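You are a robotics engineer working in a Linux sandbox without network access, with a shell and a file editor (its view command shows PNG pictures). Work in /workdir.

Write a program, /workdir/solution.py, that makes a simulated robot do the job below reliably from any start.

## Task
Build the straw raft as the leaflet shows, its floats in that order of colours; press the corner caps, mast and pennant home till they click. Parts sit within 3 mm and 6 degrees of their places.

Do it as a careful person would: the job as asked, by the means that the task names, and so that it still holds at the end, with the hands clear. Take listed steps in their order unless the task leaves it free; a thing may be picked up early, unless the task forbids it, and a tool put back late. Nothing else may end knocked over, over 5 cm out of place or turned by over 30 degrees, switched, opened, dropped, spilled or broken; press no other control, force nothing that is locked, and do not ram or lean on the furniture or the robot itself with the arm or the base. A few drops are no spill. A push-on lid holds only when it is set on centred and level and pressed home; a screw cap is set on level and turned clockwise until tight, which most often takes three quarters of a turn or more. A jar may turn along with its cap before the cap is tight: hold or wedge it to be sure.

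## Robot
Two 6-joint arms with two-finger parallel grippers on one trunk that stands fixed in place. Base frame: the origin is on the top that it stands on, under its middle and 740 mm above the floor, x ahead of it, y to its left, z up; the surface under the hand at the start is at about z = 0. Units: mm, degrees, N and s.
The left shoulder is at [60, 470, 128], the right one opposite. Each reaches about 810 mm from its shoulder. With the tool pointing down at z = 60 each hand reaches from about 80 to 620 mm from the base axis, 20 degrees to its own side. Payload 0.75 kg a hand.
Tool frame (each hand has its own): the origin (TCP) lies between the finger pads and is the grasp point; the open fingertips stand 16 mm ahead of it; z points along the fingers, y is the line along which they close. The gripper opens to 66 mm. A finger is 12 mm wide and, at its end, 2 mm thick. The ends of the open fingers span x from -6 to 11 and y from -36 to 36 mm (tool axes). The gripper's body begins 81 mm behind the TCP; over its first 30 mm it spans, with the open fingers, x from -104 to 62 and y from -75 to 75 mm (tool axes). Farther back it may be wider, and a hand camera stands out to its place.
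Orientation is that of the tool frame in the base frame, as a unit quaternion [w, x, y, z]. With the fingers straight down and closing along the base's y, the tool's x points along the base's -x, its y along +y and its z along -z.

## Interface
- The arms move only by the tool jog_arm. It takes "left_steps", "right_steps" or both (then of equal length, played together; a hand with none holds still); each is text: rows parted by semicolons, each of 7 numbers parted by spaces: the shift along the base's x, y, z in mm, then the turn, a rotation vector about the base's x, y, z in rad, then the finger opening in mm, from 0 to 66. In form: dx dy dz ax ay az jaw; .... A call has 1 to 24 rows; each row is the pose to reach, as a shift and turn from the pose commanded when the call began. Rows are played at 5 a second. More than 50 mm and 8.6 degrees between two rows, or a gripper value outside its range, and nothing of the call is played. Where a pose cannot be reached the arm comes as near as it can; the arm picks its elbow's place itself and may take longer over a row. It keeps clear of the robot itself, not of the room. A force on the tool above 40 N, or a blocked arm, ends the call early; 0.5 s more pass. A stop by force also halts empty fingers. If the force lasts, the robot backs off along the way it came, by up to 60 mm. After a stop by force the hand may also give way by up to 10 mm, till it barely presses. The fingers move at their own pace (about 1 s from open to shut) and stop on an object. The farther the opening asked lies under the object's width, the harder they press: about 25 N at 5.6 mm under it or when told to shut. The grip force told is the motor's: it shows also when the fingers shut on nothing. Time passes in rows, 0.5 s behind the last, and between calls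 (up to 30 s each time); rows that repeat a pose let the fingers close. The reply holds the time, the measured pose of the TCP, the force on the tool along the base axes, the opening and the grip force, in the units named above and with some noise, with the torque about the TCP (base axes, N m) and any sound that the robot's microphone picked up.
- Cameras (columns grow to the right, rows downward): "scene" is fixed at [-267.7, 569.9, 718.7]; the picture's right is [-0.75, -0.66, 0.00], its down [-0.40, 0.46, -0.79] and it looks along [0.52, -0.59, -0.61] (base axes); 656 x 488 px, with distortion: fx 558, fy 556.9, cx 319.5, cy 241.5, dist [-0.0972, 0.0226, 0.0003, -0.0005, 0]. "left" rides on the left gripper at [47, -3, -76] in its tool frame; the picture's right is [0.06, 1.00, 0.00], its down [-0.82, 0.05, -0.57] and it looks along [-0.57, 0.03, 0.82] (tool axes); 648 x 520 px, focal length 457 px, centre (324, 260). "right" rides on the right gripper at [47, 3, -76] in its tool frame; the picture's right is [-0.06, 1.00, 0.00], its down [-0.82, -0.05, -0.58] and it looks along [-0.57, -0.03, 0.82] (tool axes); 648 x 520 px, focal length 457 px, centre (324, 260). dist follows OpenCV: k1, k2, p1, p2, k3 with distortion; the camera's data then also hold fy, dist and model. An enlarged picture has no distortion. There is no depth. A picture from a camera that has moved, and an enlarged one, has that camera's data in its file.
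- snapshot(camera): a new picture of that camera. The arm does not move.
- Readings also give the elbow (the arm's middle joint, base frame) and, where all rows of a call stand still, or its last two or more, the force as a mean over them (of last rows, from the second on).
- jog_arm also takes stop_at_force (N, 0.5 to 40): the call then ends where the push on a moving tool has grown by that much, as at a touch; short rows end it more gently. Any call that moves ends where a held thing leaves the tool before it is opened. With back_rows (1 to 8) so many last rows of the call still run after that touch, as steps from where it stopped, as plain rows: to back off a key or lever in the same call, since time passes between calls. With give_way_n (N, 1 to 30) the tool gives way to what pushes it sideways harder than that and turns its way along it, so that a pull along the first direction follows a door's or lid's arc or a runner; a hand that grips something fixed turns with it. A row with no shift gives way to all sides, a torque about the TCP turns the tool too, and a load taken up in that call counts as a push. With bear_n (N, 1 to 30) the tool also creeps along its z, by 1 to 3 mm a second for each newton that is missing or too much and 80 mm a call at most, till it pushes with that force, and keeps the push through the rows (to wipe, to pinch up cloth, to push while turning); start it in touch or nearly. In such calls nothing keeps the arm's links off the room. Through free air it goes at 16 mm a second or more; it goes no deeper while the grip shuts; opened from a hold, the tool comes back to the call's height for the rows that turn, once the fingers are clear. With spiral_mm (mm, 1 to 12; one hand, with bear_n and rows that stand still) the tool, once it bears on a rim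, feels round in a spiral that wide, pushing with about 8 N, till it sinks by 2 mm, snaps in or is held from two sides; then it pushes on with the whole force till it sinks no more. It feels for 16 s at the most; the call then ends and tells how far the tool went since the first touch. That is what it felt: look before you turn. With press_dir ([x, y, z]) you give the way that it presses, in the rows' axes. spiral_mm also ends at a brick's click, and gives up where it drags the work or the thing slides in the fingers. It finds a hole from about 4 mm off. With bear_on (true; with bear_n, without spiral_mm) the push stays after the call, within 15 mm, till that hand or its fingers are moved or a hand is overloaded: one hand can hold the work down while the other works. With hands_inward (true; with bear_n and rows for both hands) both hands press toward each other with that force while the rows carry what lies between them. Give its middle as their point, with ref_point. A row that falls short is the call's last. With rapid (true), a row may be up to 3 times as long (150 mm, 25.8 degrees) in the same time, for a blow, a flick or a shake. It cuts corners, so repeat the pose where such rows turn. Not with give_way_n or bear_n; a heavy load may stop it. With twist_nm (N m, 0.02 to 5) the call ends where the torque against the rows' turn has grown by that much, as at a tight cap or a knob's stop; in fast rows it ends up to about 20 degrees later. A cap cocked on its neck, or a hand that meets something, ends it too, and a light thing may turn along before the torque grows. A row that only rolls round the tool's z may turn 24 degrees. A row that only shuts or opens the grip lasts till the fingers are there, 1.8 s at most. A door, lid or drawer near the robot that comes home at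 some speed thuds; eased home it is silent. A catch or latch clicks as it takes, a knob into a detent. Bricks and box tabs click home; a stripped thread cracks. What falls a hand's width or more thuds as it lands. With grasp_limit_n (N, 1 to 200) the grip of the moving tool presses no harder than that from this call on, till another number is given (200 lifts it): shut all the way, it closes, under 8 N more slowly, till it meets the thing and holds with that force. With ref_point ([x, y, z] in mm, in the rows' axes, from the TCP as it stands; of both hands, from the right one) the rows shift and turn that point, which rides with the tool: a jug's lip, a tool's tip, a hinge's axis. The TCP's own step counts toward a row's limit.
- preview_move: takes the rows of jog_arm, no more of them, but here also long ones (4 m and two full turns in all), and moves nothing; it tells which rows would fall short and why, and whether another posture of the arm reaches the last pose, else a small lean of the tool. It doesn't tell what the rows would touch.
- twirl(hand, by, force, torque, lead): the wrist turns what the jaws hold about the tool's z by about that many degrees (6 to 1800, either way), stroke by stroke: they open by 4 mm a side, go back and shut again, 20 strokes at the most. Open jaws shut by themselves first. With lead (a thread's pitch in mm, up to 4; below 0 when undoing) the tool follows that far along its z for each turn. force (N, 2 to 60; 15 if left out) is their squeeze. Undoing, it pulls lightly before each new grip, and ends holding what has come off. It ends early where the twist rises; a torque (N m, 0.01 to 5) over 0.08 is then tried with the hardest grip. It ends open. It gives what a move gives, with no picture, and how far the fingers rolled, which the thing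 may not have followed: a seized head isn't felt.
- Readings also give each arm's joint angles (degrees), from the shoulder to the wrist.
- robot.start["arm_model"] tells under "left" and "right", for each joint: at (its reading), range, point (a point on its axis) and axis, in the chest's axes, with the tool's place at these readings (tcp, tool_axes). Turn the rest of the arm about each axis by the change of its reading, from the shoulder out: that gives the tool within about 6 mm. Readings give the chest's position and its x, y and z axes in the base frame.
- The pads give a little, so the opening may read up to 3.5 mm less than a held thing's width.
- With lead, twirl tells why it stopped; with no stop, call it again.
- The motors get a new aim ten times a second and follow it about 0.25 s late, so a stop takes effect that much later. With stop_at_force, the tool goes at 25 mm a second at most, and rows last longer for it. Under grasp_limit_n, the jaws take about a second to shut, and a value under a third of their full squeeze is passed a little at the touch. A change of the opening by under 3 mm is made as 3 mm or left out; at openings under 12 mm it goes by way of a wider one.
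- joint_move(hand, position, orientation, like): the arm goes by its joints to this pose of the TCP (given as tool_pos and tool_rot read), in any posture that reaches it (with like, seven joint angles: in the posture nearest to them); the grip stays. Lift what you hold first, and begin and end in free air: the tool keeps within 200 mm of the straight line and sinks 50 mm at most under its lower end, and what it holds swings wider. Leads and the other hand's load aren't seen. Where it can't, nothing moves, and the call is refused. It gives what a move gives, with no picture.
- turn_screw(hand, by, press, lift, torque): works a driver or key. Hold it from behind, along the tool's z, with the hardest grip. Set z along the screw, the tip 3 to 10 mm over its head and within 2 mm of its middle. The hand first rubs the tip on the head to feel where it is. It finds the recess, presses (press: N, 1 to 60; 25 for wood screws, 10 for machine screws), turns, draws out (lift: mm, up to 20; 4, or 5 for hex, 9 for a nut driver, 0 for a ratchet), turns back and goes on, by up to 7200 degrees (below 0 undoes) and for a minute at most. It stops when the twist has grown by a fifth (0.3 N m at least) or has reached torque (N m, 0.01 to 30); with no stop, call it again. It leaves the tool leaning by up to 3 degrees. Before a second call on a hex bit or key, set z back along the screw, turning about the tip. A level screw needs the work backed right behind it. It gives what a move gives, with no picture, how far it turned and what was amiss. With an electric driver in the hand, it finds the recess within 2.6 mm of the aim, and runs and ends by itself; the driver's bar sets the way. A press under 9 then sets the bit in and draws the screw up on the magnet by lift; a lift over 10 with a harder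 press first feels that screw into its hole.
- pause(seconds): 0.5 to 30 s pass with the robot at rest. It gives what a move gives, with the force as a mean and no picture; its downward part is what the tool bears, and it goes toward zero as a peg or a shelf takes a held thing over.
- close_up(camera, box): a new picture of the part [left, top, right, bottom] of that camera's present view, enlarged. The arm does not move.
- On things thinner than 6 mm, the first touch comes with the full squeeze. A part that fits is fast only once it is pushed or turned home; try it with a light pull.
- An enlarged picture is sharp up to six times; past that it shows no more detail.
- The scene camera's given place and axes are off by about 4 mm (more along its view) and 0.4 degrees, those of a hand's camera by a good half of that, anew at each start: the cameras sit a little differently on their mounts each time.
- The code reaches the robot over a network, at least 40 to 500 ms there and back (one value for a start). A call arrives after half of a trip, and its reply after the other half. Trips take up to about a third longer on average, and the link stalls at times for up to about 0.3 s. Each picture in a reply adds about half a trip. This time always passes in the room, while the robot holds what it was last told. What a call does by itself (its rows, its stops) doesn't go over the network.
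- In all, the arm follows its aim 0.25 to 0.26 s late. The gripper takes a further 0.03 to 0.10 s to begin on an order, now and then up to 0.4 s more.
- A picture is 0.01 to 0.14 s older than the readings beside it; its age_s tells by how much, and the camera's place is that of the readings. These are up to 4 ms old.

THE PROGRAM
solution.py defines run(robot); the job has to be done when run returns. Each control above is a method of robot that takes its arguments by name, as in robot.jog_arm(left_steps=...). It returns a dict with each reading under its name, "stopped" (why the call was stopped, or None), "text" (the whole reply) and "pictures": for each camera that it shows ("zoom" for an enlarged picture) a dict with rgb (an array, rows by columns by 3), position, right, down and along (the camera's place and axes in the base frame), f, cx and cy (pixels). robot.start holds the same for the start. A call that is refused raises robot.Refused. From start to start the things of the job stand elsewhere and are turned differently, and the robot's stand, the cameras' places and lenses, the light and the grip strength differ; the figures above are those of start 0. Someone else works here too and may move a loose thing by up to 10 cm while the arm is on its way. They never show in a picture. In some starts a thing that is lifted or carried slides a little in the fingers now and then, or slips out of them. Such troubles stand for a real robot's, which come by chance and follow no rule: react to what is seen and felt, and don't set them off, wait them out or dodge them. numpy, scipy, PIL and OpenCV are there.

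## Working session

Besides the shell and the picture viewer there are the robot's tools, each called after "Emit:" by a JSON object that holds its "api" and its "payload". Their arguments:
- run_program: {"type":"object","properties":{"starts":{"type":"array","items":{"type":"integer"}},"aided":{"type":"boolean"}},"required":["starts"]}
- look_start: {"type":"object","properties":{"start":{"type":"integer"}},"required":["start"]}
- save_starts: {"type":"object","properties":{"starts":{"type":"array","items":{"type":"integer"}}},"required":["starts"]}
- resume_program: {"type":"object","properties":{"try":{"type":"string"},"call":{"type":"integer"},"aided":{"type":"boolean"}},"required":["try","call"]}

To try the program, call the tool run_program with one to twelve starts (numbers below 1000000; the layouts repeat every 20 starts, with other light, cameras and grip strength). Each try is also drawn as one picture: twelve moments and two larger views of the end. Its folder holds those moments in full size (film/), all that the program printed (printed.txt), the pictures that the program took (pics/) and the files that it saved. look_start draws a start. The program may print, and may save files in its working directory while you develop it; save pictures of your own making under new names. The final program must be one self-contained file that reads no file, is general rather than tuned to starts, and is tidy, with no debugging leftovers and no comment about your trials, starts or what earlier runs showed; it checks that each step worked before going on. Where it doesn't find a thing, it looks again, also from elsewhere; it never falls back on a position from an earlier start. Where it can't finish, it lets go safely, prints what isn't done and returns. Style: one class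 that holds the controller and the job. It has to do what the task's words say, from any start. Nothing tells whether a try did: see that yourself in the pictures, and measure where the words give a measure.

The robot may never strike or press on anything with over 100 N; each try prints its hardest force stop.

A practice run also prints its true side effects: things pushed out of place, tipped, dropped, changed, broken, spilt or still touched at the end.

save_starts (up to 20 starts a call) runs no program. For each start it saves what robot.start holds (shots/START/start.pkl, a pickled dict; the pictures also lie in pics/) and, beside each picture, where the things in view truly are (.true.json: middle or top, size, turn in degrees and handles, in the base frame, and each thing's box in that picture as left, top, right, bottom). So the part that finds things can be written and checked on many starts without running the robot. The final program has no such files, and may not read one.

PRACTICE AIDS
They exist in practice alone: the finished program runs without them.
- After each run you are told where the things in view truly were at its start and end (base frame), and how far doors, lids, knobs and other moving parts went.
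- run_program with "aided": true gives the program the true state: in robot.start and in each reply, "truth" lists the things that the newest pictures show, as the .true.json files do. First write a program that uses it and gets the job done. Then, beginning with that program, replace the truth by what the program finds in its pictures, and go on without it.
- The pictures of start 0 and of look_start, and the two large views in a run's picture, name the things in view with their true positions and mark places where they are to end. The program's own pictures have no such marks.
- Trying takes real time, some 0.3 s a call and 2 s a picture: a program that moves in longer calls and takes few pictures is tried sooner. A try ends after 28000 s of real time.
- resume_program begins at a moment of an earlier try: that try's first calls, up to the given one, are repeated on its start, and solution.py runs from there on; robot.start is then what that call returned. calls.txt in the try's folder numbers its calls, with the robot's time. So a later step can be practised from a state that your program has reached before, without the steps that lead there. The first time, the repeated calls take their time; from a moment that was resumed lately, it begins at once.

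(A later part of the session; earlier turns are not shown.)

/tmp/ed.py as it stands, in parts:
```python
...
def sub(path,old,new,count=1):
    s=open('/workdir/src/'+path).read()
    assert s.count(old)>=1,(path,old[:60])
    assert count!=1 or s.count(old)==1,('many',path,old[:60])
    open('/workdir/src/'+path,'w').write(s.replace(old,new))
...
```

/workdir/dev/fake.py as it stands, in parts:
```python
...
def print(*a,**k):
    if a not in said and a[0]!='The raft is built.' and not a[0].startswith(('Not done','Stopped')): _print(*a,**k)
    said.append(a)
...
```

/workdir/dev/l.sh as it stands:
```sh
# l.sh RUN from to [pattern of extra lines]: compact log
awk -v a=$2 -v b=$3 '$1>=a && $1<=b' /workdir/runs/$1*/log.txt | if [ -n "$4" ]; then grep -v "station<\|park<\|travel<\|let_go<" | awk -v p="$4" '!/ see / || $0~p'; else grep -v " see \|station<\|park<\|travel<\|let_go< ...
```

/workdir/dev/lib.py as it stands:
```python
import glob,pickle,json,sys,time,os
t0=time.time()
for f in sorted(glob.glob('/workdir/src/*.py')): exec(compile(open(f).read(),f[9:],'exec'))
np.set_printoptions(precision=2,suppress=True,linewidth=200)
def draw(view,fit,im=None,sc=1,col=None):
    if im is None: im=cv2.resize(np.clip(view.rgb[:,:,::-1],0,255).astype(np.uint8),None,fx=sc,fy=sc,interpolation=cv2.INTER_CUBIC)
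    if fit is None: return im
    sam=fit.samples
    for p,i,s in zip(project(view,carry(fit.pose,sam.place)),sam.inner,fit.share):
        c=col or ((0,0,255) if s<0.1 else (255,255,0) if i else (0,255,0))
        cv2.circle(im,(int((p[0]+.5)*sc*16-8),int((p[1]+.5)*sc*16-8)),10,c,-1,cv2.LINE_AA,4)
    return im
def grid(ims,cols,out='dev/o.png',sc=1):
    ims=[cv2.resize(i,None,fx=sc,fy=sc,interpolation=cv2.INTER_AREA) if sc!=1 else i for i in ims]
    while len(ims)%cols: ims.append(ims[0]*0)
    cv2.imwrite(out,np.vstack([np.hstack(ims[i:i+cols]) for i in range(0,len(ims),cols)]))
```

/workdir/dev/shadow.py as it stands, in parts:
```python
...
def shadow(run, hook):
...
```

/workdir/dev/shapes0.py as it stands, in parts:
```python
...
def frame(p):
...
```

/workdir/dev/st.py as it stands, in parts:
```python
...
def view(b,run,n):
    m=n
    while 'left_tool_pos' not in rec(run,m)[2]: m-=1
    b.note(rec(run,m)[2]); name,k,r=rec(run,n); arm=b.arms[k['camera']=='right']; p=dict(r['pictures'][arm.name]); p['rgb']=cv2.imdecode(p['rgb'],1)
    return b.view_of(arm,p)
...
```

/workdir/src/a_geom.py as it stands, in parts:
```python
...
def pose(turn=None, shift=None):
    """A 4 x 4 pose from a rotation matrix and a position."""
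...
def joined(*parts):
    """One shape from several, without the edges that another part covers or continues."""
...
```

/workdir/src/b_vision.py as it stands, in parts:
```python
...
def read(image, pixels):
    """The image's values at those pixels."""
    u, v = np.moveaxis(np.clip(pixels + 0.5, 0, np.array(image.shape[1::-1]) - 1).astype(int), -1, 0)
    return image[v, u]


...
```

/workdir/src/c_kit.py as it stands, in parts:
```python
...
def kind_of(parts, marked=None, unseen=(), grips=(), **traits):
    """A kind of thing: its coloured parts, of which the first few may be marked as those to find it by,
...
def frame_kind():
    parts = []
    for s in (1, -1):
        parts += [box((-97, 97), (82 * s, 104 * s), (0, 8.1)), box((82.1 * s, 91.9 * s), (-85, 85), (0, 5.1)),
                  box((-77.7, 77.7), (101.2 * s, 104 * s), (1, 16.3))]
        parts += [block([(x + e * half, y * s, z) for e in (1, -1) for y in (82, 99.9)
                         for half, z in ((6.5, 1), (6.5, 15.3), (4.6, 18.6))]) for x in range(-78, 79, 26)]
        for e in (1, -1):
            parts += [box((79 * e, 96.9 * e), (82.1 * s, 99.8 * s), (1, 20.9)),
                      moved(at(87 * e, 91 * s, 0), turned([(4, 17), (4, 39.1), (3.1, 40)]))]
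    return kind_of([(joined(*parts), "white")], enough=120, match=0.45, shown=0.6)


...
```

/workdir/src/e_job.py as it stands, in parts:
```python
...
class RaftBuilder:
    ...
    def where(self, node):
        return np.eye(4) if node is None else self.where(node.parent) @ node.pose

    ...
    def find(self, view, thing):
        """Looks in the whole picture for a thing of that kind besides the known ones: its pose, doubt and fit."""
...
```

```bash
cd /workdir && sed -n 701,1040p src/e_job.py
```

```text
    def grasp(self, thing, move):
        arm, skew, opening = move.arm, move.knack.skew, move.width + move.knack.gap
        if self.approach(arm, thing, move.grip @ skew, opening):
            self.set_jaw(arm, 0, 4, grasp_limit_n=thing.kind.squeeze)
        if not -4.5 < arm.width - move.width < 2.5:
            self.let_go(arm, opening)
            self.loosen(thing, doubt_of(3, 4))
            raise RuntimeError(f"the {thing.name} was not gripped")
        arm.held, thing.width, thing.tries = thing, move.width, 0
        self.attach(thing, arm.tool)
        self.loosen(thing, doubt_of(0.4, 1 + angle(skew[:3, 1], (0, 1, 0)) / 3))
        thing.pose = skew @ thing.pose
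        thing.pose[1, 3] -= carry(thing.pose, carry(move.grip, PAD))[1]

    def clear_for(self, arm, tool):
        """Parks the other arm if it is near that pose of the tool."""
        other = self.other(arm)
        if self.gap(arm, self.posture(arm, tool), self.arm_points(other, other.q)) < 40:
            self.park(other)

    def let_go(self, arm, opening=None):
        """Opens the fingers a little and draws the hand back along them."""
        if arm.held:
            self.attach(arm.held, None)
            opening, arm.held = arm.held.width + 8, None
        self.set_jaw(arm, opening)
        self.shift(arm, -BACK_OFF * self.where(arm.tool)[:3, 2], spacing=20)
        self.set_jaw(arm, OPEN, 3)

    def slips(self, thing):
        """Ever greater doubts of how a held thing may have slid or rolled between the pads."""
        roll = doubt_at(doubt_of(0, (0, 0, thing.kind.rolls * (thing.width < 17))), at(*-carry(inv(thing.pose), PAD)))
        return [doubt_at(doubt_of((mm, 0.15, mm), (0.4, degrees, 0.4)), at(*-PAD) @ thing.pose) + roll * mm
                for mm, degrees in ((1, 2), (4, 7), (10, 18))]

    def settlings(self, thing):
        """Ever greater doubts of how a thing may have moved as it was let go."""
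        return [doubt_of(mm, (degrees, degrees, degrees + thing.kind.rolls)) for mm, degrees in ((1.2, 1.5), (5, 8))]

    def sight_raft(self, view):
        """Measures the raft by its frame, bars and deck; it may have slid a little, or been moved far."""
        marks = [thing for thing in self.parts if thing.seat and thing.name in ("bar", "deck")] + [self.frame]
        for mm, degrees in ((0.6, 0.3), (6, 4), (40, 10)):
            self.loosen(self.frame, doubt_of((mm, mm, 0.05), (0.03, 0.03, degrees)))
            seen = [self.track(view, mark) for mark in marks] if mm < 40 else [self.find_frame(view)]
            if any(seen) or False not in seen or view.arm.held:
                return

    def sight(self, arms, thing, seat, doubts):
        """These hands' pictures of a part and of the raft that it goes on. True if one shows the part."""
        seen = False
        for arm in arms:
            view = self.look(arm)
            self.sight_raft(view)
            for carrier in self.carriers(seat):
                if carrier is not self.frame:
                    self.track(view, carrier, (doubt_of(0.2, 0.15), doubt_of(1.5, 2)))
            seen = self.track(view, thing, [TINY, *doubts[:2]] if seen else doubts) or seen
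            if seen and thing.name == "deck" and self.other(arm).held is thing and self.swap_ends(view, thing):
                raise RuntimeError("the deck is held the other way round")
        return seen

    def watch(self, arm, thing, seat, goal, turns=range(-60, 61, 20)):
        """Takes the other hand to where it sees the part in this one, and the seat."""
        place = self.seat_pose(seat)
        part = carry(self.where(thing), thing.kind.probes[:50])
        target = np.vstack([carry(self.where(t), t.kind.cloud) for t in self.carriers(seat)])
        target = target[np.argsort(cdist(target, carry(place, thing.kind.probes)).min(1))[:150:3]]
        raft = carry(self.where(self.frame), self.frame.kind.probes[:40])
        coming = [self.posture(arm, goal), self.posture(arm, goal @ at(0, 0, -BACK_OFF))]
        return self.station(self.other(arm), (part.mean(0) + target.mean(0)) / 2, [part, target, raft],
                            (190, 240, 300, 370), turns, keep_off=coming, but=[thing, self.frame, *self.carriers(seat)])

    def insert(self, arm, thing, seat):
        """Brings a held part over its seat, lines it up by the cameras and lowers it in."""
        kind, begun = thing.kind, self.has_begun(thing, seat)
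        twin = self.nearest_twin(thing, seat) if begun else self.best_twin(arm, thing, self.seat_pose(seat),
                                                                           seat.entry + HOVER)
        thing.tries += 1

        def goal():
            return self.seat_pose(seat) @ twin @ inv(thing.pose)

        def ease(short, **options):
            return self.ease(arm, goal(), self.seat_pose(seat)[:3, 2], short, carry(thing.pose, kind.mates), **options)

        if not begun:
            self.clear_for(arm, goal())
            self.travel(arm, at(0, 0, seat.entry + HOVER) @ goal())
        eyes = [self.other(arm), arm] if self.watch(arm, thing, seat, goal()) else [arm]
        if not self.sight(eyes, thing, seat, self.slips(thing)):
            raise RuntimeError(f"the {thing.name} does not show in the {arm.name} hand")
        if not begun:
            ease(seat.entry + 16)
            self.sight(eyes if thing.kind.rolls > 5 else eyes[:1], thing, seat, [doubt / 4 for doubt in self.slips(thing)])
            for last_try in (False, False, True):
                if ease(seat.entry + 3)[1] < 1.4 or last_try:
                    break
                self.shift(arm, UP * 24)
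        self.fitting = thing
        left = ease(max(seat.entry - 8, 2), free=False)[0]
        if left < seat.entry - 4:
            left = ease(2, stride=3, free=begun)[0]
        self.loosen(self.frame, SHOVED)
        if seat.click and left < seat.entry - 4:
            self.press(arm, left + 4)
        elif left > 4:
            self.shift(arm, UP * (seat.entry + HOVER - left))
            raise RuntimeError(f"the {thing.name} caught {left:.0f} mm above its seat")
        self.let_go(arm)
        self.inspect(thing, seat, eyes)

    def press(self, arm, give):
        """Pushes down ever harder till the part clicks or the tool has sunk that far; then eases off. The command
        goes the way that the soft joints would yield, so that the tool does not creep sideways."""
        tool = self.where(arm.tool)
        rates = tool[:3, :3] @ arm.chain.rates[:3]
        way = rates @ (rates[2] / STIFFNESS)
        way, pushed, sunk = np.r_[way / way[2], 0, 0, 0], 0.0, 0.0
        while not self.fitting.clicked and arm.force[2] < HARDEST and pushed < 70 and sunk < give:
            stride = np.clip((HARDEST + 2 - arm.force[2]) / 2.5, 2, 5)
            self.jog(arm, [-stride * way])
            pushed, sunk = pushed + stride, tool[2, 3] - self.where(arm.tool)[2, 3]
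        while arm.force[2] > 4.5 and pushed > sunk + 3 and tool[2, 3] - self.where(arm.tool)[2, 3] > sunk - 0.8:
            self.jog(arm, [4 * way])
            pushed -= 4

    def push_home(self, thing, seat):
        """Presses a part that stands loosely in its seat home with the shut fingertips."""
        pushes, maps = at(0, 0, thing.kind.cloud[:, 2].max() + 3) @ PUSHES, self.margins(thing)
        costs = np.array([self.grip_costs(arm, self.where(thing), SPINS, pushes, 0, 30, maps) for arm in self.arms])
        side, spin, number = np.unravel_index(costs.argmin(), costs.shape)
        arm, self.fitting = self.arms[side], thing
        if self.approach(arm, thing, SPINS[spin] @ pushes[number], 0):
            self.press(arm, seat.entry + 3)
            thing.pushed += 1
        self.loosen(self.frame, SHOVED)
        self.let_go(arm, 0)
        self.inspect(thing, seat, [arm])

    def turn_true(self, thing, seat):
        """Turns a part that sits on the mast to its heading."""
        move = self.plan(thing, seat)
        self.grasp(thing, move)
        if self.sight([move.arm], thing, seat, self.slips(thing)):
            now = self.where(thing)
            turn = heading((inv(now) @ self.seat_pose(seat) @ self.nearest_twin(thing, seat))[:3, 0])
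            goals = now @ about(2, np.linspace(0, turn, 2 + int(abs(turn) / 4))[1:]) @ inv(thing.pose)
            self.play(move.arm, self.posture(move.arm, goals), rest=2)
        self.let_go(move.arm)
        self.inspect(thing, seat, [move.arm])

    def inspect(self, thing, seat, arms):
        """Looks at a part that was let go, and counts it as fitted if it is in its seat and has clicked if it must."""
        self.fitting = None
        seen = self.sight(arms, thing, seat, self.settlings(thing))
        if thing.clicked:
            place = self.seat_pose(seat) @ about(2, heading((inv(self.seat_pose(seat)) @ self.where(thing))[:3, 0]))
            self.put(thing, inv(self.where(self.frame)) @ place, doubt_of(0.4, 1), self.frame)
        elif not seen:
            thing.known = False
            raise RuntimeError(f"the {thing.name} is not where it was let go")
        elif seat.click and thing.pushed < 2:
            raise RuntimeError(f"the {thing.name} has not clicked")
        off, turn = self.misfit(thing, seat)
        if np.linalg.norm(off) > ASTRAY or turn > ASKEW:
            thing.pushed = 0
            raise RuntimeError(f"the {thing.name} sits {np.linalg.norm(off):.1f} mm and {turn:.0f} degrees off")
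        thing.seat = seat
        self.attach(thing, self.frame)

    def set_down(self, arm, thing, place):
        place = place @ self.best_twin(arm, thing, place, 40)
        self.clear_for(arm, place @ inv(thing.pose))
        self.travel(arm, at(0, 0, 25) @ place @ inv(thing.pose))
        self.track(self.look(arm), thing, self.slips(thing))
        self.ease(arm, place @ inv(thing.pose), UP, 0.5, PAD_POINTS)
        self.let_go(arm)
        thing.known = bool(self.track(self.look(arm), thing, self.settlings(thing)))

    # ------------------------------------------------------------ the job

    def calibrate(self):
        """Measures each camera against its fingers, and each arm against the frame."""
        for arm in self.arms:
            view = self.view_of(arm, self.robot.start["pictures"][arm.name])
            kind = kind_of([(joined(*[moved(T, part) for part, T in self.fingers(arm, arm.width)]), "black")])
            fit = fit_edges(view, kind, inv(arm.camera.pose), self.doubt_between(arm.camera, arm.tool), ())
            if fit and fit.match > 0.5:
                self.absorb(arm.camera, arm.tool, fit.pose, fit.info * 0.3)
        for arm in self.arms:
            self.park(self.other(arm), TALLEST)
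            side = np.sign(SHOULDERS[arm.name][1])
            for spot in ((330, 50), (250, -100), (250, 150), (400, -50), (400, 150)):
                view = self.survey(arm, self.frame.pose[:2, 3] if self.frame.known else spot,
                                   turns=(self.dice.uniform(10, 35) * side,))
                if view and self.find_frame(view):
                    break
            else:
                raise RuntimeError("the frame was not found")
            self.loosen(arm.chain, np.eye(6) * 0.3 ** 2)
            if not self.board.known:
                self.put(self.board, np.eye(4), doubt_of((3, 3, 0.05), (0.02, 0.02, 1)), self.frame)
                self.put(self.leaflet, at(160, 0, -BOARD_TOP), doubt_of((12, 20, 1), (0.1, 1, 2.5)), self.frame)
                self.attach(self.board, None)
                self.attach(self.leaflet, None)
            self.scan(view)
            for turn, distance in ((-30, 330), (55, 300)):
                view = self.survey(arm, self.frame.pose[:2, 3], distance, (turn * side,))
                if view:
                    self.track(view, self.frame) or self.find_frame(view)
                    self.scan(view)

    def search(self, wanted):
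        """Looks round till these parts are known for sure: where they seem to be or were last, and all over."""
        around = [carry(self.board.pose, (*spot, 0))[:2] for spot in SEARCH_SPOTS] * 2
        tries = [0] * len(wanted)
        for number in range(len(around) + len(wanted)):
            open_ones = [n for n, thing in enumerate(wanted) if not (thing.known and thing.sure)]
            leads = [n for n in open_ones if tries[n] < 3 and wanted[n].pose[:3, 3].any()]
            if not around or not leads and all(thing.known for thing in wanted):
                break
            if leads:
                lead = min(leads, key=lambda n: tries[n])
                spot, tries[lead] = carry(self.where(wanted[lead]), wanted[lead].kind.centre), tries[lead] + 1
            else:
                spot = around.pop(0)
            first = self.arms[int(spot[1] < self.dice.uniform(-40, 40))]
            turns = self.dice.uniform(-1, 1) * (50 if leads or number > 14 else 15) + np.array([-20, 0, 20])
            for arm in (first, self.other(first)):
                view = not arm.held and self.survey(arm, spot, 340 if leads else 390, turns)
                if view:
                    self.scan(view)
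                    break
        if not all(thing.known for thing in wanted):
            raise RuntimeError("not found: " + ", ".join(thing.name for thing in wanted if not thing.known))

    def advance(self, seats):
        """One move of a part towards the first of these seats."""
        seat = seats[0]
        spare = [thing for thing in self.parts if thing.name == seat.name and not thing.seat]
        holder = next((arm for arm in self.arms if arm.held), None)
        if holder and holder.held.clicked:
            thing = holder.held
            self.let_go(holder)
            return self.inspect(thing, seat, [holder])
        for thing in spare:
            if not holder and (thing.clicked or thing.known and self.has_begun(thing, seat)):
                askew = seat.on == "mast" and self.misfit(thing, seat)[1] > ASKEW
                if askew and (thing.clicked or not seat.click):
                    return self.turn_true(thing, seat)
                if thing.clicked:
                    return self.inspect(thing, seat, [])
                if seat.click and not askew:
                    return self.push_home(thing, seat)
        if not holder:
            self.search(spare)
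        thing = holder.held if holder else self.choose(seats)
        move = self.plan(thing, seat, direct=not holder or thing.tries < 3)
        if not holder:
            self.grasp(thing, move)
            self.shift(move.arm, UP * 40)
        if move.via is None:
            self.insert(move.arm, thing, seat)
        else:
            self.set_down(move.arm, thing, move.via)

    def vacant(self, seats):
        return [seat for seat in seats if not any(thing.seat is seat for thing in self.parts)]

    def review(self):
        """Measures the whole raft from both sides. Gives the parts that are not in their places."""
        marks = [carry(self.where(thing), thing.kind.probes[:30]) for thing in (self.frame, *self.parts[-2:])]
        for thing in self.parts:
            self.loosen(thing, doubt_of(0.3, (0.3, 0.3, 0.3 + thing.kind.rolls)))
        for arm in self.arms:
            if self.station(arm, carry(self.frame.pose, (0, 0, 90)), marks, (330, 380, 430), but=self.things):
                view = self.look(arm)
                self.sight_raft(view)
                for thing in self.parts:
                    self.track(view, thing, (TINY, doubt_of(3, 3)) if thing.kind.size > 20 else (TINY,))
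        misfits = [(thing, *self.misfit(thing, thing.seat)) for thing in self.parts]
        return [thing for thing, off, turn in misfits if np.linalg.norm(off) > 3 or turn > ASKEW + 1]

    def fill(self, seats):
        for _ in range(3 * len(seats) + 9):
            if self.vacant(seats):
                try:
                    self.advance(self.vacant(seats))
                except RuntimeError as trouble:
                    print(f"Trying again: {trouble}.")
        if self.vacant(seats):
            raise RuntimeError(f"the {self.vacant(seats)[0].name} would not go in")

    def build(self):
        self.calibrate()
        self.search(self.parts)
        for _ in range(3):
            for seats in STEPS:
                self.fill(seats)
            astray = self.review()
            on_mast = all(thing.seat.on == "mast" for thing in astray)
            for thing in astray:
                thing.seat = None
            if not astray or not on_mast:
                break

    def clear_away(self, arm):
        """Puts down what a hand still holds, in a free place or else where it is, and takes the hand away."""
        if arm.held and not arm.held.clicked:
            seat = next(seat for seats in STEPS for seat in seats if seat.name == arm.held.name)
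            try:
                self.set_down(arm, arm.held, self.plan(arm.held, seat, direct=False).via)
            except RuntimeError as trouble:
                print(f"No free place: {trouble}.")
        if arm.held and not arm.held.clicked:
            drop = headroom(self.heights(), carry(self.where(arm.tool), self.hand_points(arm)))
            self.ease(arm, at(0, 0, -drop) @ self.where(arm.tool), UP, 0, PAD_POINTS)
        if arm.held:
            self.let_go(arm)
        self.park(arm)

    def run(self):
        try:
            self.build()
        except RuntimeError as trouble:
            print(f"Stopped: {trouble}.")
        for arm in sorted(self.arms, key=lambda arm: not arm.held):
            try:
                self.clear_away(arm)
            except RuntimeError as trouble:
                print(f"Not cleared away: {trouble}.")
        missing = [seat.name for seats in STEPS for seat in self.vacant(seats)]
        print("Not done: " + ", ".join(missing) + "." if missing else "The raft is built.")


def run(robot):
    RaftBuilder(robot).run()
```

```bash
cd /workdir && cat dev/shadow.py && cat dev/frame.py && W=200 bash dev/l.sh runs/025_start44 0 40 | head -60
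```

```text
# shadow(run, hook): replays a recorded run through its own solution.py; hook(ns) may patch the namespace first
import glob, pickle, cv2, os, sys, numpy as np, builtins, tempfile
def shadow(run, hook):
    d=glob.glob(f'/workdir/runs/{run}*')[0]; src=open(d+'/solution.py').read().split('# ================= dev footer')[0]
    rec=pickle.load(open(d+'/rec.pkl','rb'))[1]
    def un(r): return {**r,'pictures':{c:{**p,'rgb':cv2.imdecode(p['rgb'],1)} for c,p in r['pictures'].items()}}
    class R:
        class Refused(Exception): pass
        n=0; start=un(rec[0][2])
        def __getattr__(s,name):
            def f(**k):
                s.n+=1
                if s.n>=len(rec) or rec[s.n][0]!=name: raise StopIteration(f'diverged at {s.n}')
                return un(rec[s.n][2])
            return f
    ns={'print':lambda *a,**k:None}; exec(src,ns); r=R(); ns['robot']=r; hook(ns)
    try: ns['run'](r)
    except StopIteration as e: print(run,e)
exec(open('/workdir/dev/replay.py').read().split("if __name__")[0])
ims=[]; _f=fit_edges; _g=guess_pose
for run in sys.argv[1:]:
    rec=load(run); b=Rep(Record(start=rec[0][2]))
    for arm in b.arms:
        view=b.view_of(arm,rec[0][2]['pictures'][arm.name])
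        kind=kind_of([(joined(*[moved(T,part) for part,T in b.fingers(arm,arm.width)]),"black")])
        fit=fit_edges(view,kind,inv(arm.camera.pose),b.doubt_between(arm.camera,arm.tool),()); b.absorb(arm.camera,arm.tool,fit.pose,fit.info*.3)
    for n,(name,k,r) in enumerate(rec[:16]):
        if name=='snapshot':
            arm=b.arms[k['camera']=='right']; v=b.view_of(arm,r['pictures'][arm.name]); out=[]
            def fit_edges(*a,**k):
                f=_f(*a,**k); out.append(f and f'm{f.match:.2f}'); f and len(out)<3 and ims.append(draw(v,f)[::-1,::-1]); return f
            def guess_pose(*a):
                g=_g(*a); out.append(f'cover{g[1]:.2f}'); return g
            t0=time.time(); o=b.find(v,b.frame); fit_edges=_f; cam=b.where(arm.camera)
            print(run,n,arm.name,out,o and (unstep(inv(o.pose)@cam@o.fit.pose)*[1,1,1,57,57,57]).round(1),f'{time.time()-t0:.1f}s')
        elif name!='close_up': b.note(r)
ims and grid(ims[:6],3,sc=.66)awk: fatal: cannot open file `/workdir/runs/runs/025_start44*/log.txt' for reading: No such file or directory
```

```bash
cd /workdir && cat dev/st.py && cat dev/build.py && cat dev/l.sh && ls dev
```

```text
# exec this: b=state(run,call) ; v=view(b,run,call) with the readings of that moment
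exec(open('/workdir/dev/lib.py').read())
SHARED = list(KINDS.values()) + [s for ss in STEPS for s in ss]
class _U(pickle.Unpickler):
    def persistent_load(self, i): return SHARED[i]
def rdir(run): return glob.glob(f'/workdir/runs/{run}*')[0]
_recs={}
def rec(run,n):
    if run not in _recs: _recs[run]=pickle.load(open(rdir(run)+'/rec.pkl','rb'))
    R,r=_recs[run]; return r[n-(int(R[-8:-4]) if R else 0)]
def state(run,n):
    b=RaftBuilder.__new__(RaftBuilder); b.fitting=None; b.__dict__.update(_U(open(f'{rdir(run)}/s{n:04d}.pkl','rb')).load()); return b
def view(b,run,n):
    m=n
    while 'left_tool_pos' not in rec(run,m)[2]: m-=1
    b.note(rec(run,m)[2]); name,k,r=rec(run,n); arm=b.arms[k['camera']=='right']; p=dict(r['pictures'][arm.name]); p['rgb']=cv2.imdecode(p['rgb'],1)
    return b.view_of(arm,p)
def thing(b,name,i=0): return [t for t in b.things if t.name==name][i]
def zoomview(b,run,n):
    m=n
    while rec(run,m)[0]!='snapshot': m-=1
    wide=view(b,run,m); name,k,r=rec(run,n); p=r['pictures']['zoom']; l,t,rr,bb=k['box']
    rgb=cv2.GaussianBlur(cv2.imdecode(p['rgb'],1).astype(np.float32),(0,0),1.0); gain=np.median(rgb,axis=(0,1))/np.maximum(np.median(wide.rgb[t:bb,l:rr],axis=(0,1)),1)
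    return Record(arm=wide.arm,rgb=rgb,size=np.array(rgb.shape[1::-1]),f=p['f'],wood=wide.wood*gain,centre=np.array([p['cx'],p['cy']])-.5,zoom=p['f']/wide.f)
def first_state(run): return state(run,int(sorted(glob.glob(rdir(run)+'/s0*.pkl'))[0][-8:-4]))
# build.py [final] | [resume state.pkl] [extra.py]
import sys,glob,os
s='\n\n'.join(open(f).read() for f in sorted(glob.glob('/workdir/src/*.py')))
a=sys.argv[1:]
if a[:1]!=['final']:
    f=open('/workdir/dev/footer.py').read()
    if a[:1]==['resume']: f=f.replace('RESUME = None',f'RESUME = {os.path.abspath(a[1])!r}'); a=a[2:]
    s+=f+''.join('\n'+open(x).read() for x in a)
open('/workdir/solution.py','w').write(s); compile(s,'s','exec'); print(s.count('\n'),'lines')
# l.sh RUN from to [pattern of extra lines]: compact log
awk -v a=$2 -v b=$3 '$1>=a && $1<=b' /workdir/runs/$1*/log.txt | if [ -n "$4" ]; then grep -v "station<\|park<\|travel<\|let_go<" | awk -v p="$4" '!/ see / || $0~p'; else grep -v " see \|station<\|park<\|travel<\|let_go<"; fi | sed 's/  */ /g; s/^ //' | cut -d' ' -f1,3- | cut -c1-${W:-175}
P1.json
P2.json
all.sh
b_vision_old.py
ba.py
base.py
build.py
cams.pkl
cams2.pkl
camvar.py
cat.py
cmd.py
col.py
dump.py
ed.py
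ends.py
exp2.py
exp3.py
exp4.py
exp5.py
exp6.py
exp7.py
exp8.py
fake.py
footer.py
frame.py
g.py
kin.py
l.sh
lay.py
layouts.txt
lib.py
m0.png
m1.png
m2.png
m3.png
mont.py
mot.pkl
o.png
o2.png
replay.py
rev.py
s.sh
shadow.py
shapes0.py
shapes1.py
st.py
t1.py
t10.py
t11.py
t12.py
t13.py
t14.py
t15.py
t16.py
t17.py
t18.py
t19.py
t2.py
t20.py
t21.py
t22.py
t23.py
t24.py
t25.py
t26.py
t27.py
t3.py
t4.py
t5.py
t6.py
t7.py
t8.py
t9.py
tr.py
txt.py
why.py
z.py
```

```bash
cd /workdir && W=200 bash dev/l.sh 025_start44 0 40 "frame|leaflet|board" | head -50; cat dev/footer.py; cat dev/lib.py
```

```text
3 see l3 frame n1510 m0.70 d[-2.3 2.6 8.7][ 1.1 -3.2 1.5] sd45.6>[0.6 1.1 0.9][0.3 0.2 0.1]
3 see l3 frame n1510 m0.70 d[ 0. -0. -0.1][ 0. -0. 0.] sd4.1>[0.4 0.2 0.6][0.2 0.2 0.1]
3 see l3 leaflet n65 m1.00 d[ 3.7 -34.8 -0.4][-0. 0.4 2.2] sd20.3>[5.7 3.3 1.7][0.2 1. 0.7]
3 FOUND red float [298.1 252.7 22.7] x[ 0. -1. -0.] z[-0. -0. 1.]
3 FOUND bar [ 391. -151.5 26.6] x[1. 0. 0.] z[-0. 0. 1.]
4 ends cap 0.43+0.00 0.33-0.20
4 FOUND cap [ 163.3 -158.8 8.6] x[1. 0.3 0. ] z[-0. -0. 1.]
5 ends cap 0.51+0.00 0.31-0.20
5 FOUND cap [195.4 13.9 8.4] x[0.6 0.8 0. ] z[ 0. -0. 1.]
6 ends cap 0.43+0.00 0.34-0.20
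6 FOUND cap [ 431.8 -212.6 17.6] x[0.8 0.6 0. ] z[-0. -0. 1.]
8 see l8 frame n1389 m0.80 d[-3. -0.7 -1.9][ 0.2 -0. -0.1] sd4.4>[0.1 0.3 0.3][0.1 0.1 0.1]
8 see l8 frame n1441 m0.74 d[-0. 0. 0.][-0. -0. 0.] sd0.3>[0.1 0.2 0.3][0.1 0.1 0.1]
8 see l8 leaflet n63 m0.98 d[-1.4 -3.2 0.2][-0. 0.2 0. ] sd5.3>[3.1 2.9 1.5][0.1 0.8 0.4]
9 ends cap 0.57+0.00 0.41-0.20
9 ends deck 0.53+0.03 0.41-0.20
9 FOUND deck [ 391.8 -263.9 27.8] x[1. 0. 0.] z[-0. 0. 1.]
9 ends mast 0.46+0.00 0.38+0.00
9 FOUND mast [ 347.8 -326.3 84.3] x[-0.4 0.9 0. ] z[ 0. -0. 1.]
9 FOUND sail [ 442.6 -326.9 53.5] x[ 1. -0. -0.] z[ 0. -0. 1.]
21 calibrate<0 -> ERR the frame was not found 
21 SAID Stopped: the frame was not found.
23 SAID Not done: red float, yellow float, blue float, blue float, yellow float, red float, bar, bar, cap, cap, cap, cap, deck, ring, mast, sail, pennant.


# ================= dev footer =================
import pickle, os, time, sys
np.set_printoptions(precision=1, suppress=True, linewidth=200)
SHARED = list(KINDS.values()) + [s for ss in STEPS for s in ss]
class _P(pickle.Pickler):
    def persistent_id(self, o):
        if isinstance(o, Record):
            for i, s in enumerate(SHARED):
                if o is s: return i
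class _U(pickle.Unpickler):
    def persistent_load(self, i): return SHARED[i]
class Tap:
    def __init__(s, r): s.r = r; s.start = r.start; s.Refused = r.Refused; s.n = 0; s.t = r.start.get('t', 0); s.rec = [('start', {}, s.pack(r.start))]
    def pack(s, rep):
        return {**rep, 'pictures': {c: {**p, 'rgb': cv2.imencode('.png', p['rgb'], [cv2.IMWRITE_PNG_COMPRESSION, 1])[1]} for c, p in rep.get('pictures', {}).items()}} if LIVE else None
    def __getattr__(s, name):
        def f(**k):
            s.n += 1; rep = getattr(s.r, name)(**k); s.t = rep.get('t', s.t); s.rec.append((name, k, s.pack(rep))); s.last = rep
            t = rep['text']
            for line in t.split('\n'):
                if any(w in line for w in ('heard', 'thud', 'reach', 'stopped', 'short', 'crack')) and 'stopped: None' not in line: log('  !!', line[:230])
            return rep
        return f
LIVE = True; B = None; VIEWS = []; DEPTH = [0]
LOG = open('log.txt', 'w')
def log(*a): _print(f'{B.robot.n:3d} {B.robot.t:5.0f}' + ' ' * DEPTH[0], *a, flush=True, file=LOG)
def short(x):
    if isinstance(x, Record): return getattr(x, 'name', None) or (x.arm.name[0] + str(getattr(x, 'no', '')) if hasattr(x, 'arm') else '')
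    return ''
def paint(view, fit):
    if not hasattr(view, 'im'): return
    for p, i, s in zip(project(view, carry(fit.pose, fit.samples.place)), fit.samples.inner, fit.share):
        cv2.circle(view.im, (int((p[0] + .5) * 16 - 8), int((p[1] + .5) * 16 - 8)), 10, (0, 0, 255) if s < 0.1 else (255, 255, 0) if i else (0, 255, 0), -1, cv2.LINE_AA, 4)
_fit_edges = fit_edges; LAST = [None, None]
def fit_edges(view, kind, *a, **k):
    f = _fit_edges(view, kind, *a, **k); LAST[:] = view, f; return f
def flush_views(keep=0):
    while len(VIEWS) > keep:
        v = VIEWS.pop(0); im = np.ascontiguousarray(v.im[::-1, ::-1]); cv2.putText(im, f'{v.no} {v.arm.name}', (5, 22), 0, .7, (255, 255, 255), 2)
        cv2.imwrite(f'{OUT}v{v.no:04d}.jpg', im, [cv2.IMWRITE_JPEG_QUALITY, 92])
OUT = ''
class Dev(RaftBuilder):
    def keep(s, v):
        v.im = np.clip(v.rgb[:, :, ::-1], 0, 255).astype(np.uint8).copy(); v.no = s.robot.n + (1000 if v.arm.name == 'right' and not s.robot.n else 0); VIEWS.append(v); flush_views(6); return v
    def view_of(s, *a): return s.keep(super().view_of(*a))
    def look_closely(s, *a): return s.keep(super().look_closely(*a))
    def absorb(s, o, node, T, info):
        v, f = LAST; k = getattr(node, 'kind', None); c = at(*k.centre) if k else np.eye(4)
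        d = unstep(inv(s.between(o, node)[0] @ c) @ T @ c); sd0 = np.sqrt(np.diag(doubt_at(s.doubt_between(o, node), c)))
        super().absorb(o, node, T, info); sd = np.sqrt(np.diag(doubt_at(s.doubt_between(o, node), c)))
        if f is not None and f.pose is T:
            paint(v, f)
            if short(node) not in ('board', 'leaflet') or np.abs(d[:3]).max() > 2:
                log(f'  see {short(v)} {short(node) or "hand"} n{len(f.share)} m{f.match:.2f} d{d[:3]}{np.degrees(d[3:])} sd{sd0[:3].max():.1f}>{sd[:3]}{np.degrees(sd[3:])}')
    def track(s, view, thing, *a, **k):
        r = super().track(view, thing, *a, **k)
        if r is False:
            if LAST[1] is not None: paint(*LAST)
            log(f'  MISS {short(view)} {thing.name}', LAST[1] and f'n{len(LAST[1].share)} m{LAST[1].match:.2f}')
        return r
    def offset(s, arm, *a):
        r = super().offset(arm, *a); s.trail.append(f'{r[0]:.0f}/{np.linalg.norm(r[1]):.1f}' + (f's{r[2]:.1f}' if r[2] > .6 else '') + (f'F{arm.force[2]:.0f}' if arm.force[2] > 7 else '')); return r
    def ease(s, arm, goal, way, short_, *a, **k):
        s.trail = []
        try: return super().ease(arm, goal, way, short_, *a, **k)
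        finally: log(f'  ease {short_:.0f}:', ' '.join(s.trail))
    def misfit(s, thing, seat):
        r = super().misfit(thing, seat)
        if getattr(s, 'quiet', 0): s.quiet.append(f'{thing.name[:3]} {np.linalg.norm(r[0]):.1f}/{r[1]:.1f}')
        elif np.linalg.norm(r[0]) < 15: log(f'  misfit {thing.name} {r[0]} {r[1]:.1f}')
        return r
    def press(s, arm, give):
        n = len(s.robot.rec); super().press(arm, give)
        log('  press', *[f"{r[arm.name + '_tool_pos'][2]:.1f}F{r[arm.name + '_force'][2]:.0f}" for _, _, r in s.robot.rec[n - 1:] if r])
    def swap_ends(s, view, thing):
        if thing.kind.flip is not None and LIVE:
            T, h = s.between(view.arm.camera, thing)[0], s.hiders(s.where(view.arm.camera), [thing])
            fs = [fit_edges(view, thing.kind, T @ t, doubt_of(0.3, 0.5), h) for t in (np.eye(4), thing.kind.flip)]
            log('  ends', thing.name, *[f and f'{f.worth:.2f}{darker_pit(view, thing.kind, f.pose, h):+.2f}' for f in fs])
        return super().swap_ends(view, thing)
    def review(s):
        s.save(); s.quiet = ['REVIEW']
        try: return super().review()
        finally: log(*s.quiet); s.quiet = 0
    def save(s):
        if LIVE:
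            with open(f's{s.robot.n:04d}.pkl', 'wb') as f: _P(f).dump({k: v for k, v in s.__dict__.items() if k != 'robot'})
    def advance(s, seats):
        s.save(); log('ADVANCE', seats[0].name); return super().advance(seats)
def traced(name):
    inner = getattr(Dev, name)
    def f(s, *a, **k):
        n0 = s.robot.n; DEPTH[0] += 1
        try: r = inner(s, *a, **k); return r
        except RuntimeError as e: r = f'ERR {e}'; raise
        except BaseException: r = 'CRASH'; raise
        finally:
            DEPTH[0] -= 1; arm = a[1].arm if name == 'grasp' else a[0] if a and any(a[0] is x for x in s.arms) else None
            extra = f' tcp{s.where(arm.tool)[:3, 3].round().astype(int)} lean{angle(s.where(arm.tool)[:3, 2], -UP):.0f} w{arm.width:.1f} f{arm.force.round().astype(int)}' if arm else ''
            if name == 'discover':
                if r is True: T = s.where(a[1]); log(f'FOUND {a[1].name} {carry(T, a[1].kind.centre)} x{T[:3, 0]} z{T[:3, 2]}')
            else: log(f'{name}<{n0}', *([arm.name, a[0].name, f'k{[k is a[1].knack for k in KNACKS].index(True)}'] if name == 'grasp' else [short(x) for x in a[:2] if short(x)]), ('-> ' + str(r)) if isinstance(r, (str, bool)) else '', extra)
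    setattr(Dev, name, f)
for _n in 'discover park station travel grasp turn_true let_go insert push_home set_down calibrate'.split(): traced(_n)
RESUME = None
SAID = []; _print = print
def print(*a, **k): log('SAID', *a); _print(B.robot.n, *[x.replace('Trying again: ', '') for x in a], end=' | ')
def run(robot):
    global B
    B = Dev(Tap(robot))
    if RESUME:
        with open(RESUME, 'rb') as f: B.__dict__.update(_U(f).load())
        B.robot.n = int(RESUME[-8:-4]); Dev.calibrate = lambda s: None; B.note(robot.start)
        for t in B.things: vars(t).update({'clicked': False, 'pushed': 0, 'tries': 0, 'width': 0, **vars(t)})
    try: B.run()
    finally:
        flush_views()
        if LIVE: pickle.dump((RESUME, B.robot.rec), open('rec.pkl', 'wb'))
        _print('cpu', round(time.process_time()))
import glob,pickle,json,sys,time,os
t0=time.time()
for f in sorted(glob.glob('/workdir/src/*.py')): exec(compile(open(f).read(),f[9:],'exec'))
np.set_printoptions(precision=2,suppress=True,linewidth=200)
def draw(view,fit,im=None,sc=1,col=None):
    if im is None: im=cv2.resize(np.clip(view.rgb[:,:,::-1],0,255).astype(np.uint8),None,fx=sc,fy=sc,interpolation=cv2.INTER_CUBIC)
    if fit is None: return im
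    sam=fit.samples
    for p,i,s in zip(project(view,carry(fit.pose,sam.place)),sam.inner,fit.share):
        c=col or ((0,0,255) if s<0.1 else (255,255,0) if i else (0,255,0))
        cv2.circle(im,(int((p[0]+.5)*sc*16-8),int((p[1]+.5)*sc*16-8)),10,c,-1,cv2.LINE_AA,4)
    return im
def grid(ims,cols,out='dev/o.png',sc=1):
    ims=[cv2.resize(i,None,fx=sc,fy=sc,interpolation=cv2.INTER_AREA) if sc!=1 else i for i in ims]
    while len(ims)%cols: ims.append(ims[0]*0)
    cv2.imwrite(out,np.vstack([np.hstack(ims[i:i+cols]) for i in range(0,len(ims),cols)]))
```

```bash
cd /workdir && cat > dev/t28.py <<'E'
exec(open('/workdir/dev/lib.py').read()); exec(open('/workdir/dev/shadow.py').read())
ims=[]
def hook(ns):
    B=ns['RaftBuilder']; fe=ns['fit_edges']; gp=ns['guess_pose']; ff=B.find_frame
    def find_frame(s,view):
        out=[]
        def fit(*a,**k):
            f=fe(*a,**k); out.append(f and f'm{f.match:.2f}'); 
            if f and ns['robot'].n in (13,15): ims.append(draw(view,f)[::-1,::-1])
            return f
        def g(view,kind,rest,camera,like,*a):
            r=gp(view,kind,rest,camera,like,*a); out.append(f'cover{r[1]:.2f} {r[0][:3,3]}')
            if ns['robot'].n in (13,): ims.append(cv2.cvtColor((like*255).astype(np.uint8),cv2.COLOR_GRAY2BGR)[::-1,::-1])
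            return r
        ns['fit_edges'],ns['guess_pose']=fit,g
        r=ff(s,view); ns['fit_edges'],ns['guess_pose']=fe,gp
        print(ns['robot'].n,view.arm.name,r,out,s.frame.pose[:3,3],view.wood)
        if ns['robot'].n==13: ims.append(view.rgb[::-1,::-1,::-1].astype(np.uint8))
        return r
    B.find_frame=find_frame
shadow('025_start44',hook)
grid(ims[:6],3,sc=.66)
E
python3 dev/t28.py
```

```text
3 left True ['cover0.89 [403.     0.97   8.6 ]', 'm0.69', 'm0.70'] [382.39  -2.03   8.6 ] [160.86 134.65 105.96]
13 right False ['cover0.80 [374.27 -25.22   8.6 ]', 'm0.16'] [384.73   4.05   8.6 ] [156.93 135.02 110.1 ]
15 right False ['cover0.65 [370.3  -28.54   8.6 ]', 'm0.25'] [384.73   4.05   8.6 ] [165.1  143.09 115.81]
17 right False ['cover0.76 [374.   -26.01   8.6 ]', 'm0.21'] [384.73   4.05   8.6 ] [150.49 130.83 105.98]
19 right False ['cover0.75 [374.39 -27.65   8.6 ]', 'm0.22'] [384.73   4.05   8.6 ] [147.6  129.02 103.87]
21 right False ['cover0.63 [377.65 -26.92   8.6 ]', 'm0.38'] [384.73   4.05   8.6 ] [143.31 129.46 105.47]
```

View /workdir/dev/o.png

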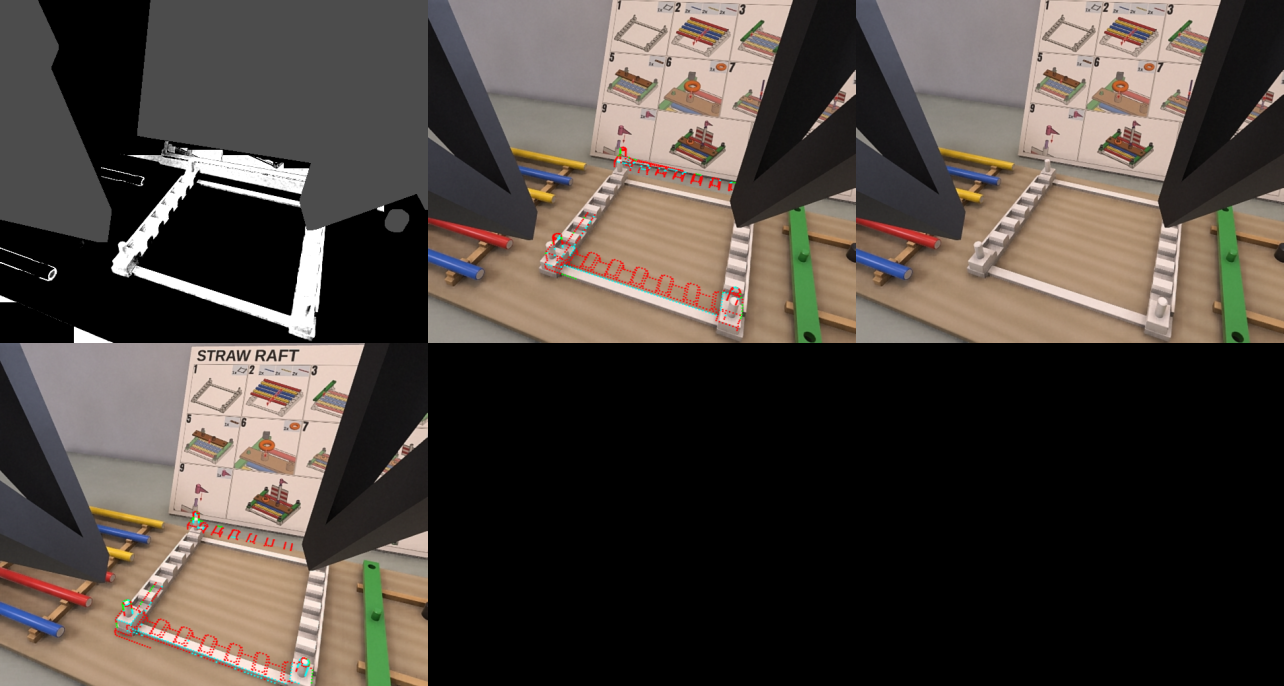

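```bash
cd /workdir && cat dev/ed.py && python3 - <<'E'
exec(open('dev/ed.py').read())
sub('src/c_kit.py','kind_of([(joined(*parts), "white")], enough=120, match=0.45, shown=0.6)','kind_of([(joined(*parts), "white")], turns=(0, 90), enough=120, match=0.45, shown=0.6)')
E
cat > dev/t29.py <<'E'
exec(open('/workdir/dev/lib.py').read()); exec(open('/workdir/dev/shadow.py').read())
def hook(ns):
    B=ns['RaftBuilder']; fe=ns['fit_edges'];  ff=B.find_frame
    def find_frame(s,view):
        out=[]
        def fit(*a,**k):
            f=fe(*a,**k); out.append(f and f'm{f.match:.2f}'); return f
        if view.arm.name=='right':
            import copy
            s.frame.kind.turns=(0,90); ns['fit_edges']=fit; d=copy.deepcopy(s.dice); o=s.find(view,s.frame); s.dice=d; ns['fit_edges']=fe; s.frame.kind.turns=(0,)
            print(ns['robot'].n,out,o and (ns['unstep'](ns['inv'](s.frame.pose)@s.where(view.arm.camera)@o.fit.pose)*[1,1,1,57,57,57]).round(1))
        return ff(s,view)
    B.find_frame=find_frame
shadow('025_start44',hook)
E
python3 dev/t29.py
```

```text
import re,sys
def sub(path,old,new,count=1):
    s=open('/workdir/src/'+path).read()
    assert s.count(old)>=1,(path,old[:60])
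    assert count!=1 or s.count(old)==1,('many',path,old[:60])
    open('/workdir/src/'+path,'w').write(s.replace(old,new))
def method(name,new,path='e_job.py',indent='    '):
    s=open('/workdir/src/'+path).read()
    m=re.search(rf'^{indent}def {name}\(.*?(?=^{indent}def |^{indent}# ---|^[^ \n]|\Z)',s,re.S|re.M); assert m,name
    new=new.strip('\n')
    open('/workdir/src/'+path,'w').write(s[:m.start()]+(new+('\n\n' if indent else '\n\n\n') if new else '')+s[m.end():])
def func(name,new,path): method(name,new,path,'')
13 ['m0.16', 'm0.97'] [-17.5 -33.  -16.6  -1.6   4.5  -2.7]
15 ['m0.25', 'm0.97'] [-17.1 -33.  -16.9  -1.5   4.4  -2.7]
17 ['m0.21', 'm0.92'] [-17.  -33.3 -16.8  -1.5   4.5  -2.8]
19 ['m0.22', 'm0.95'] [-16.8 -33.8 -16.7  -1.7   4.4  -2.8]
21 ['m0.38', 'm0.88'] [-17.5 -30.1 -16.1  -1.1   4.5  -2.7]Traceback (most recent call last):
  File "<stdin>", line 2, in <module>
  File "<string>", line 3, in sub
FileNotFoundError: [Errno 2] No such file or directory: '/workdir/src/src/c_kit.py'
```

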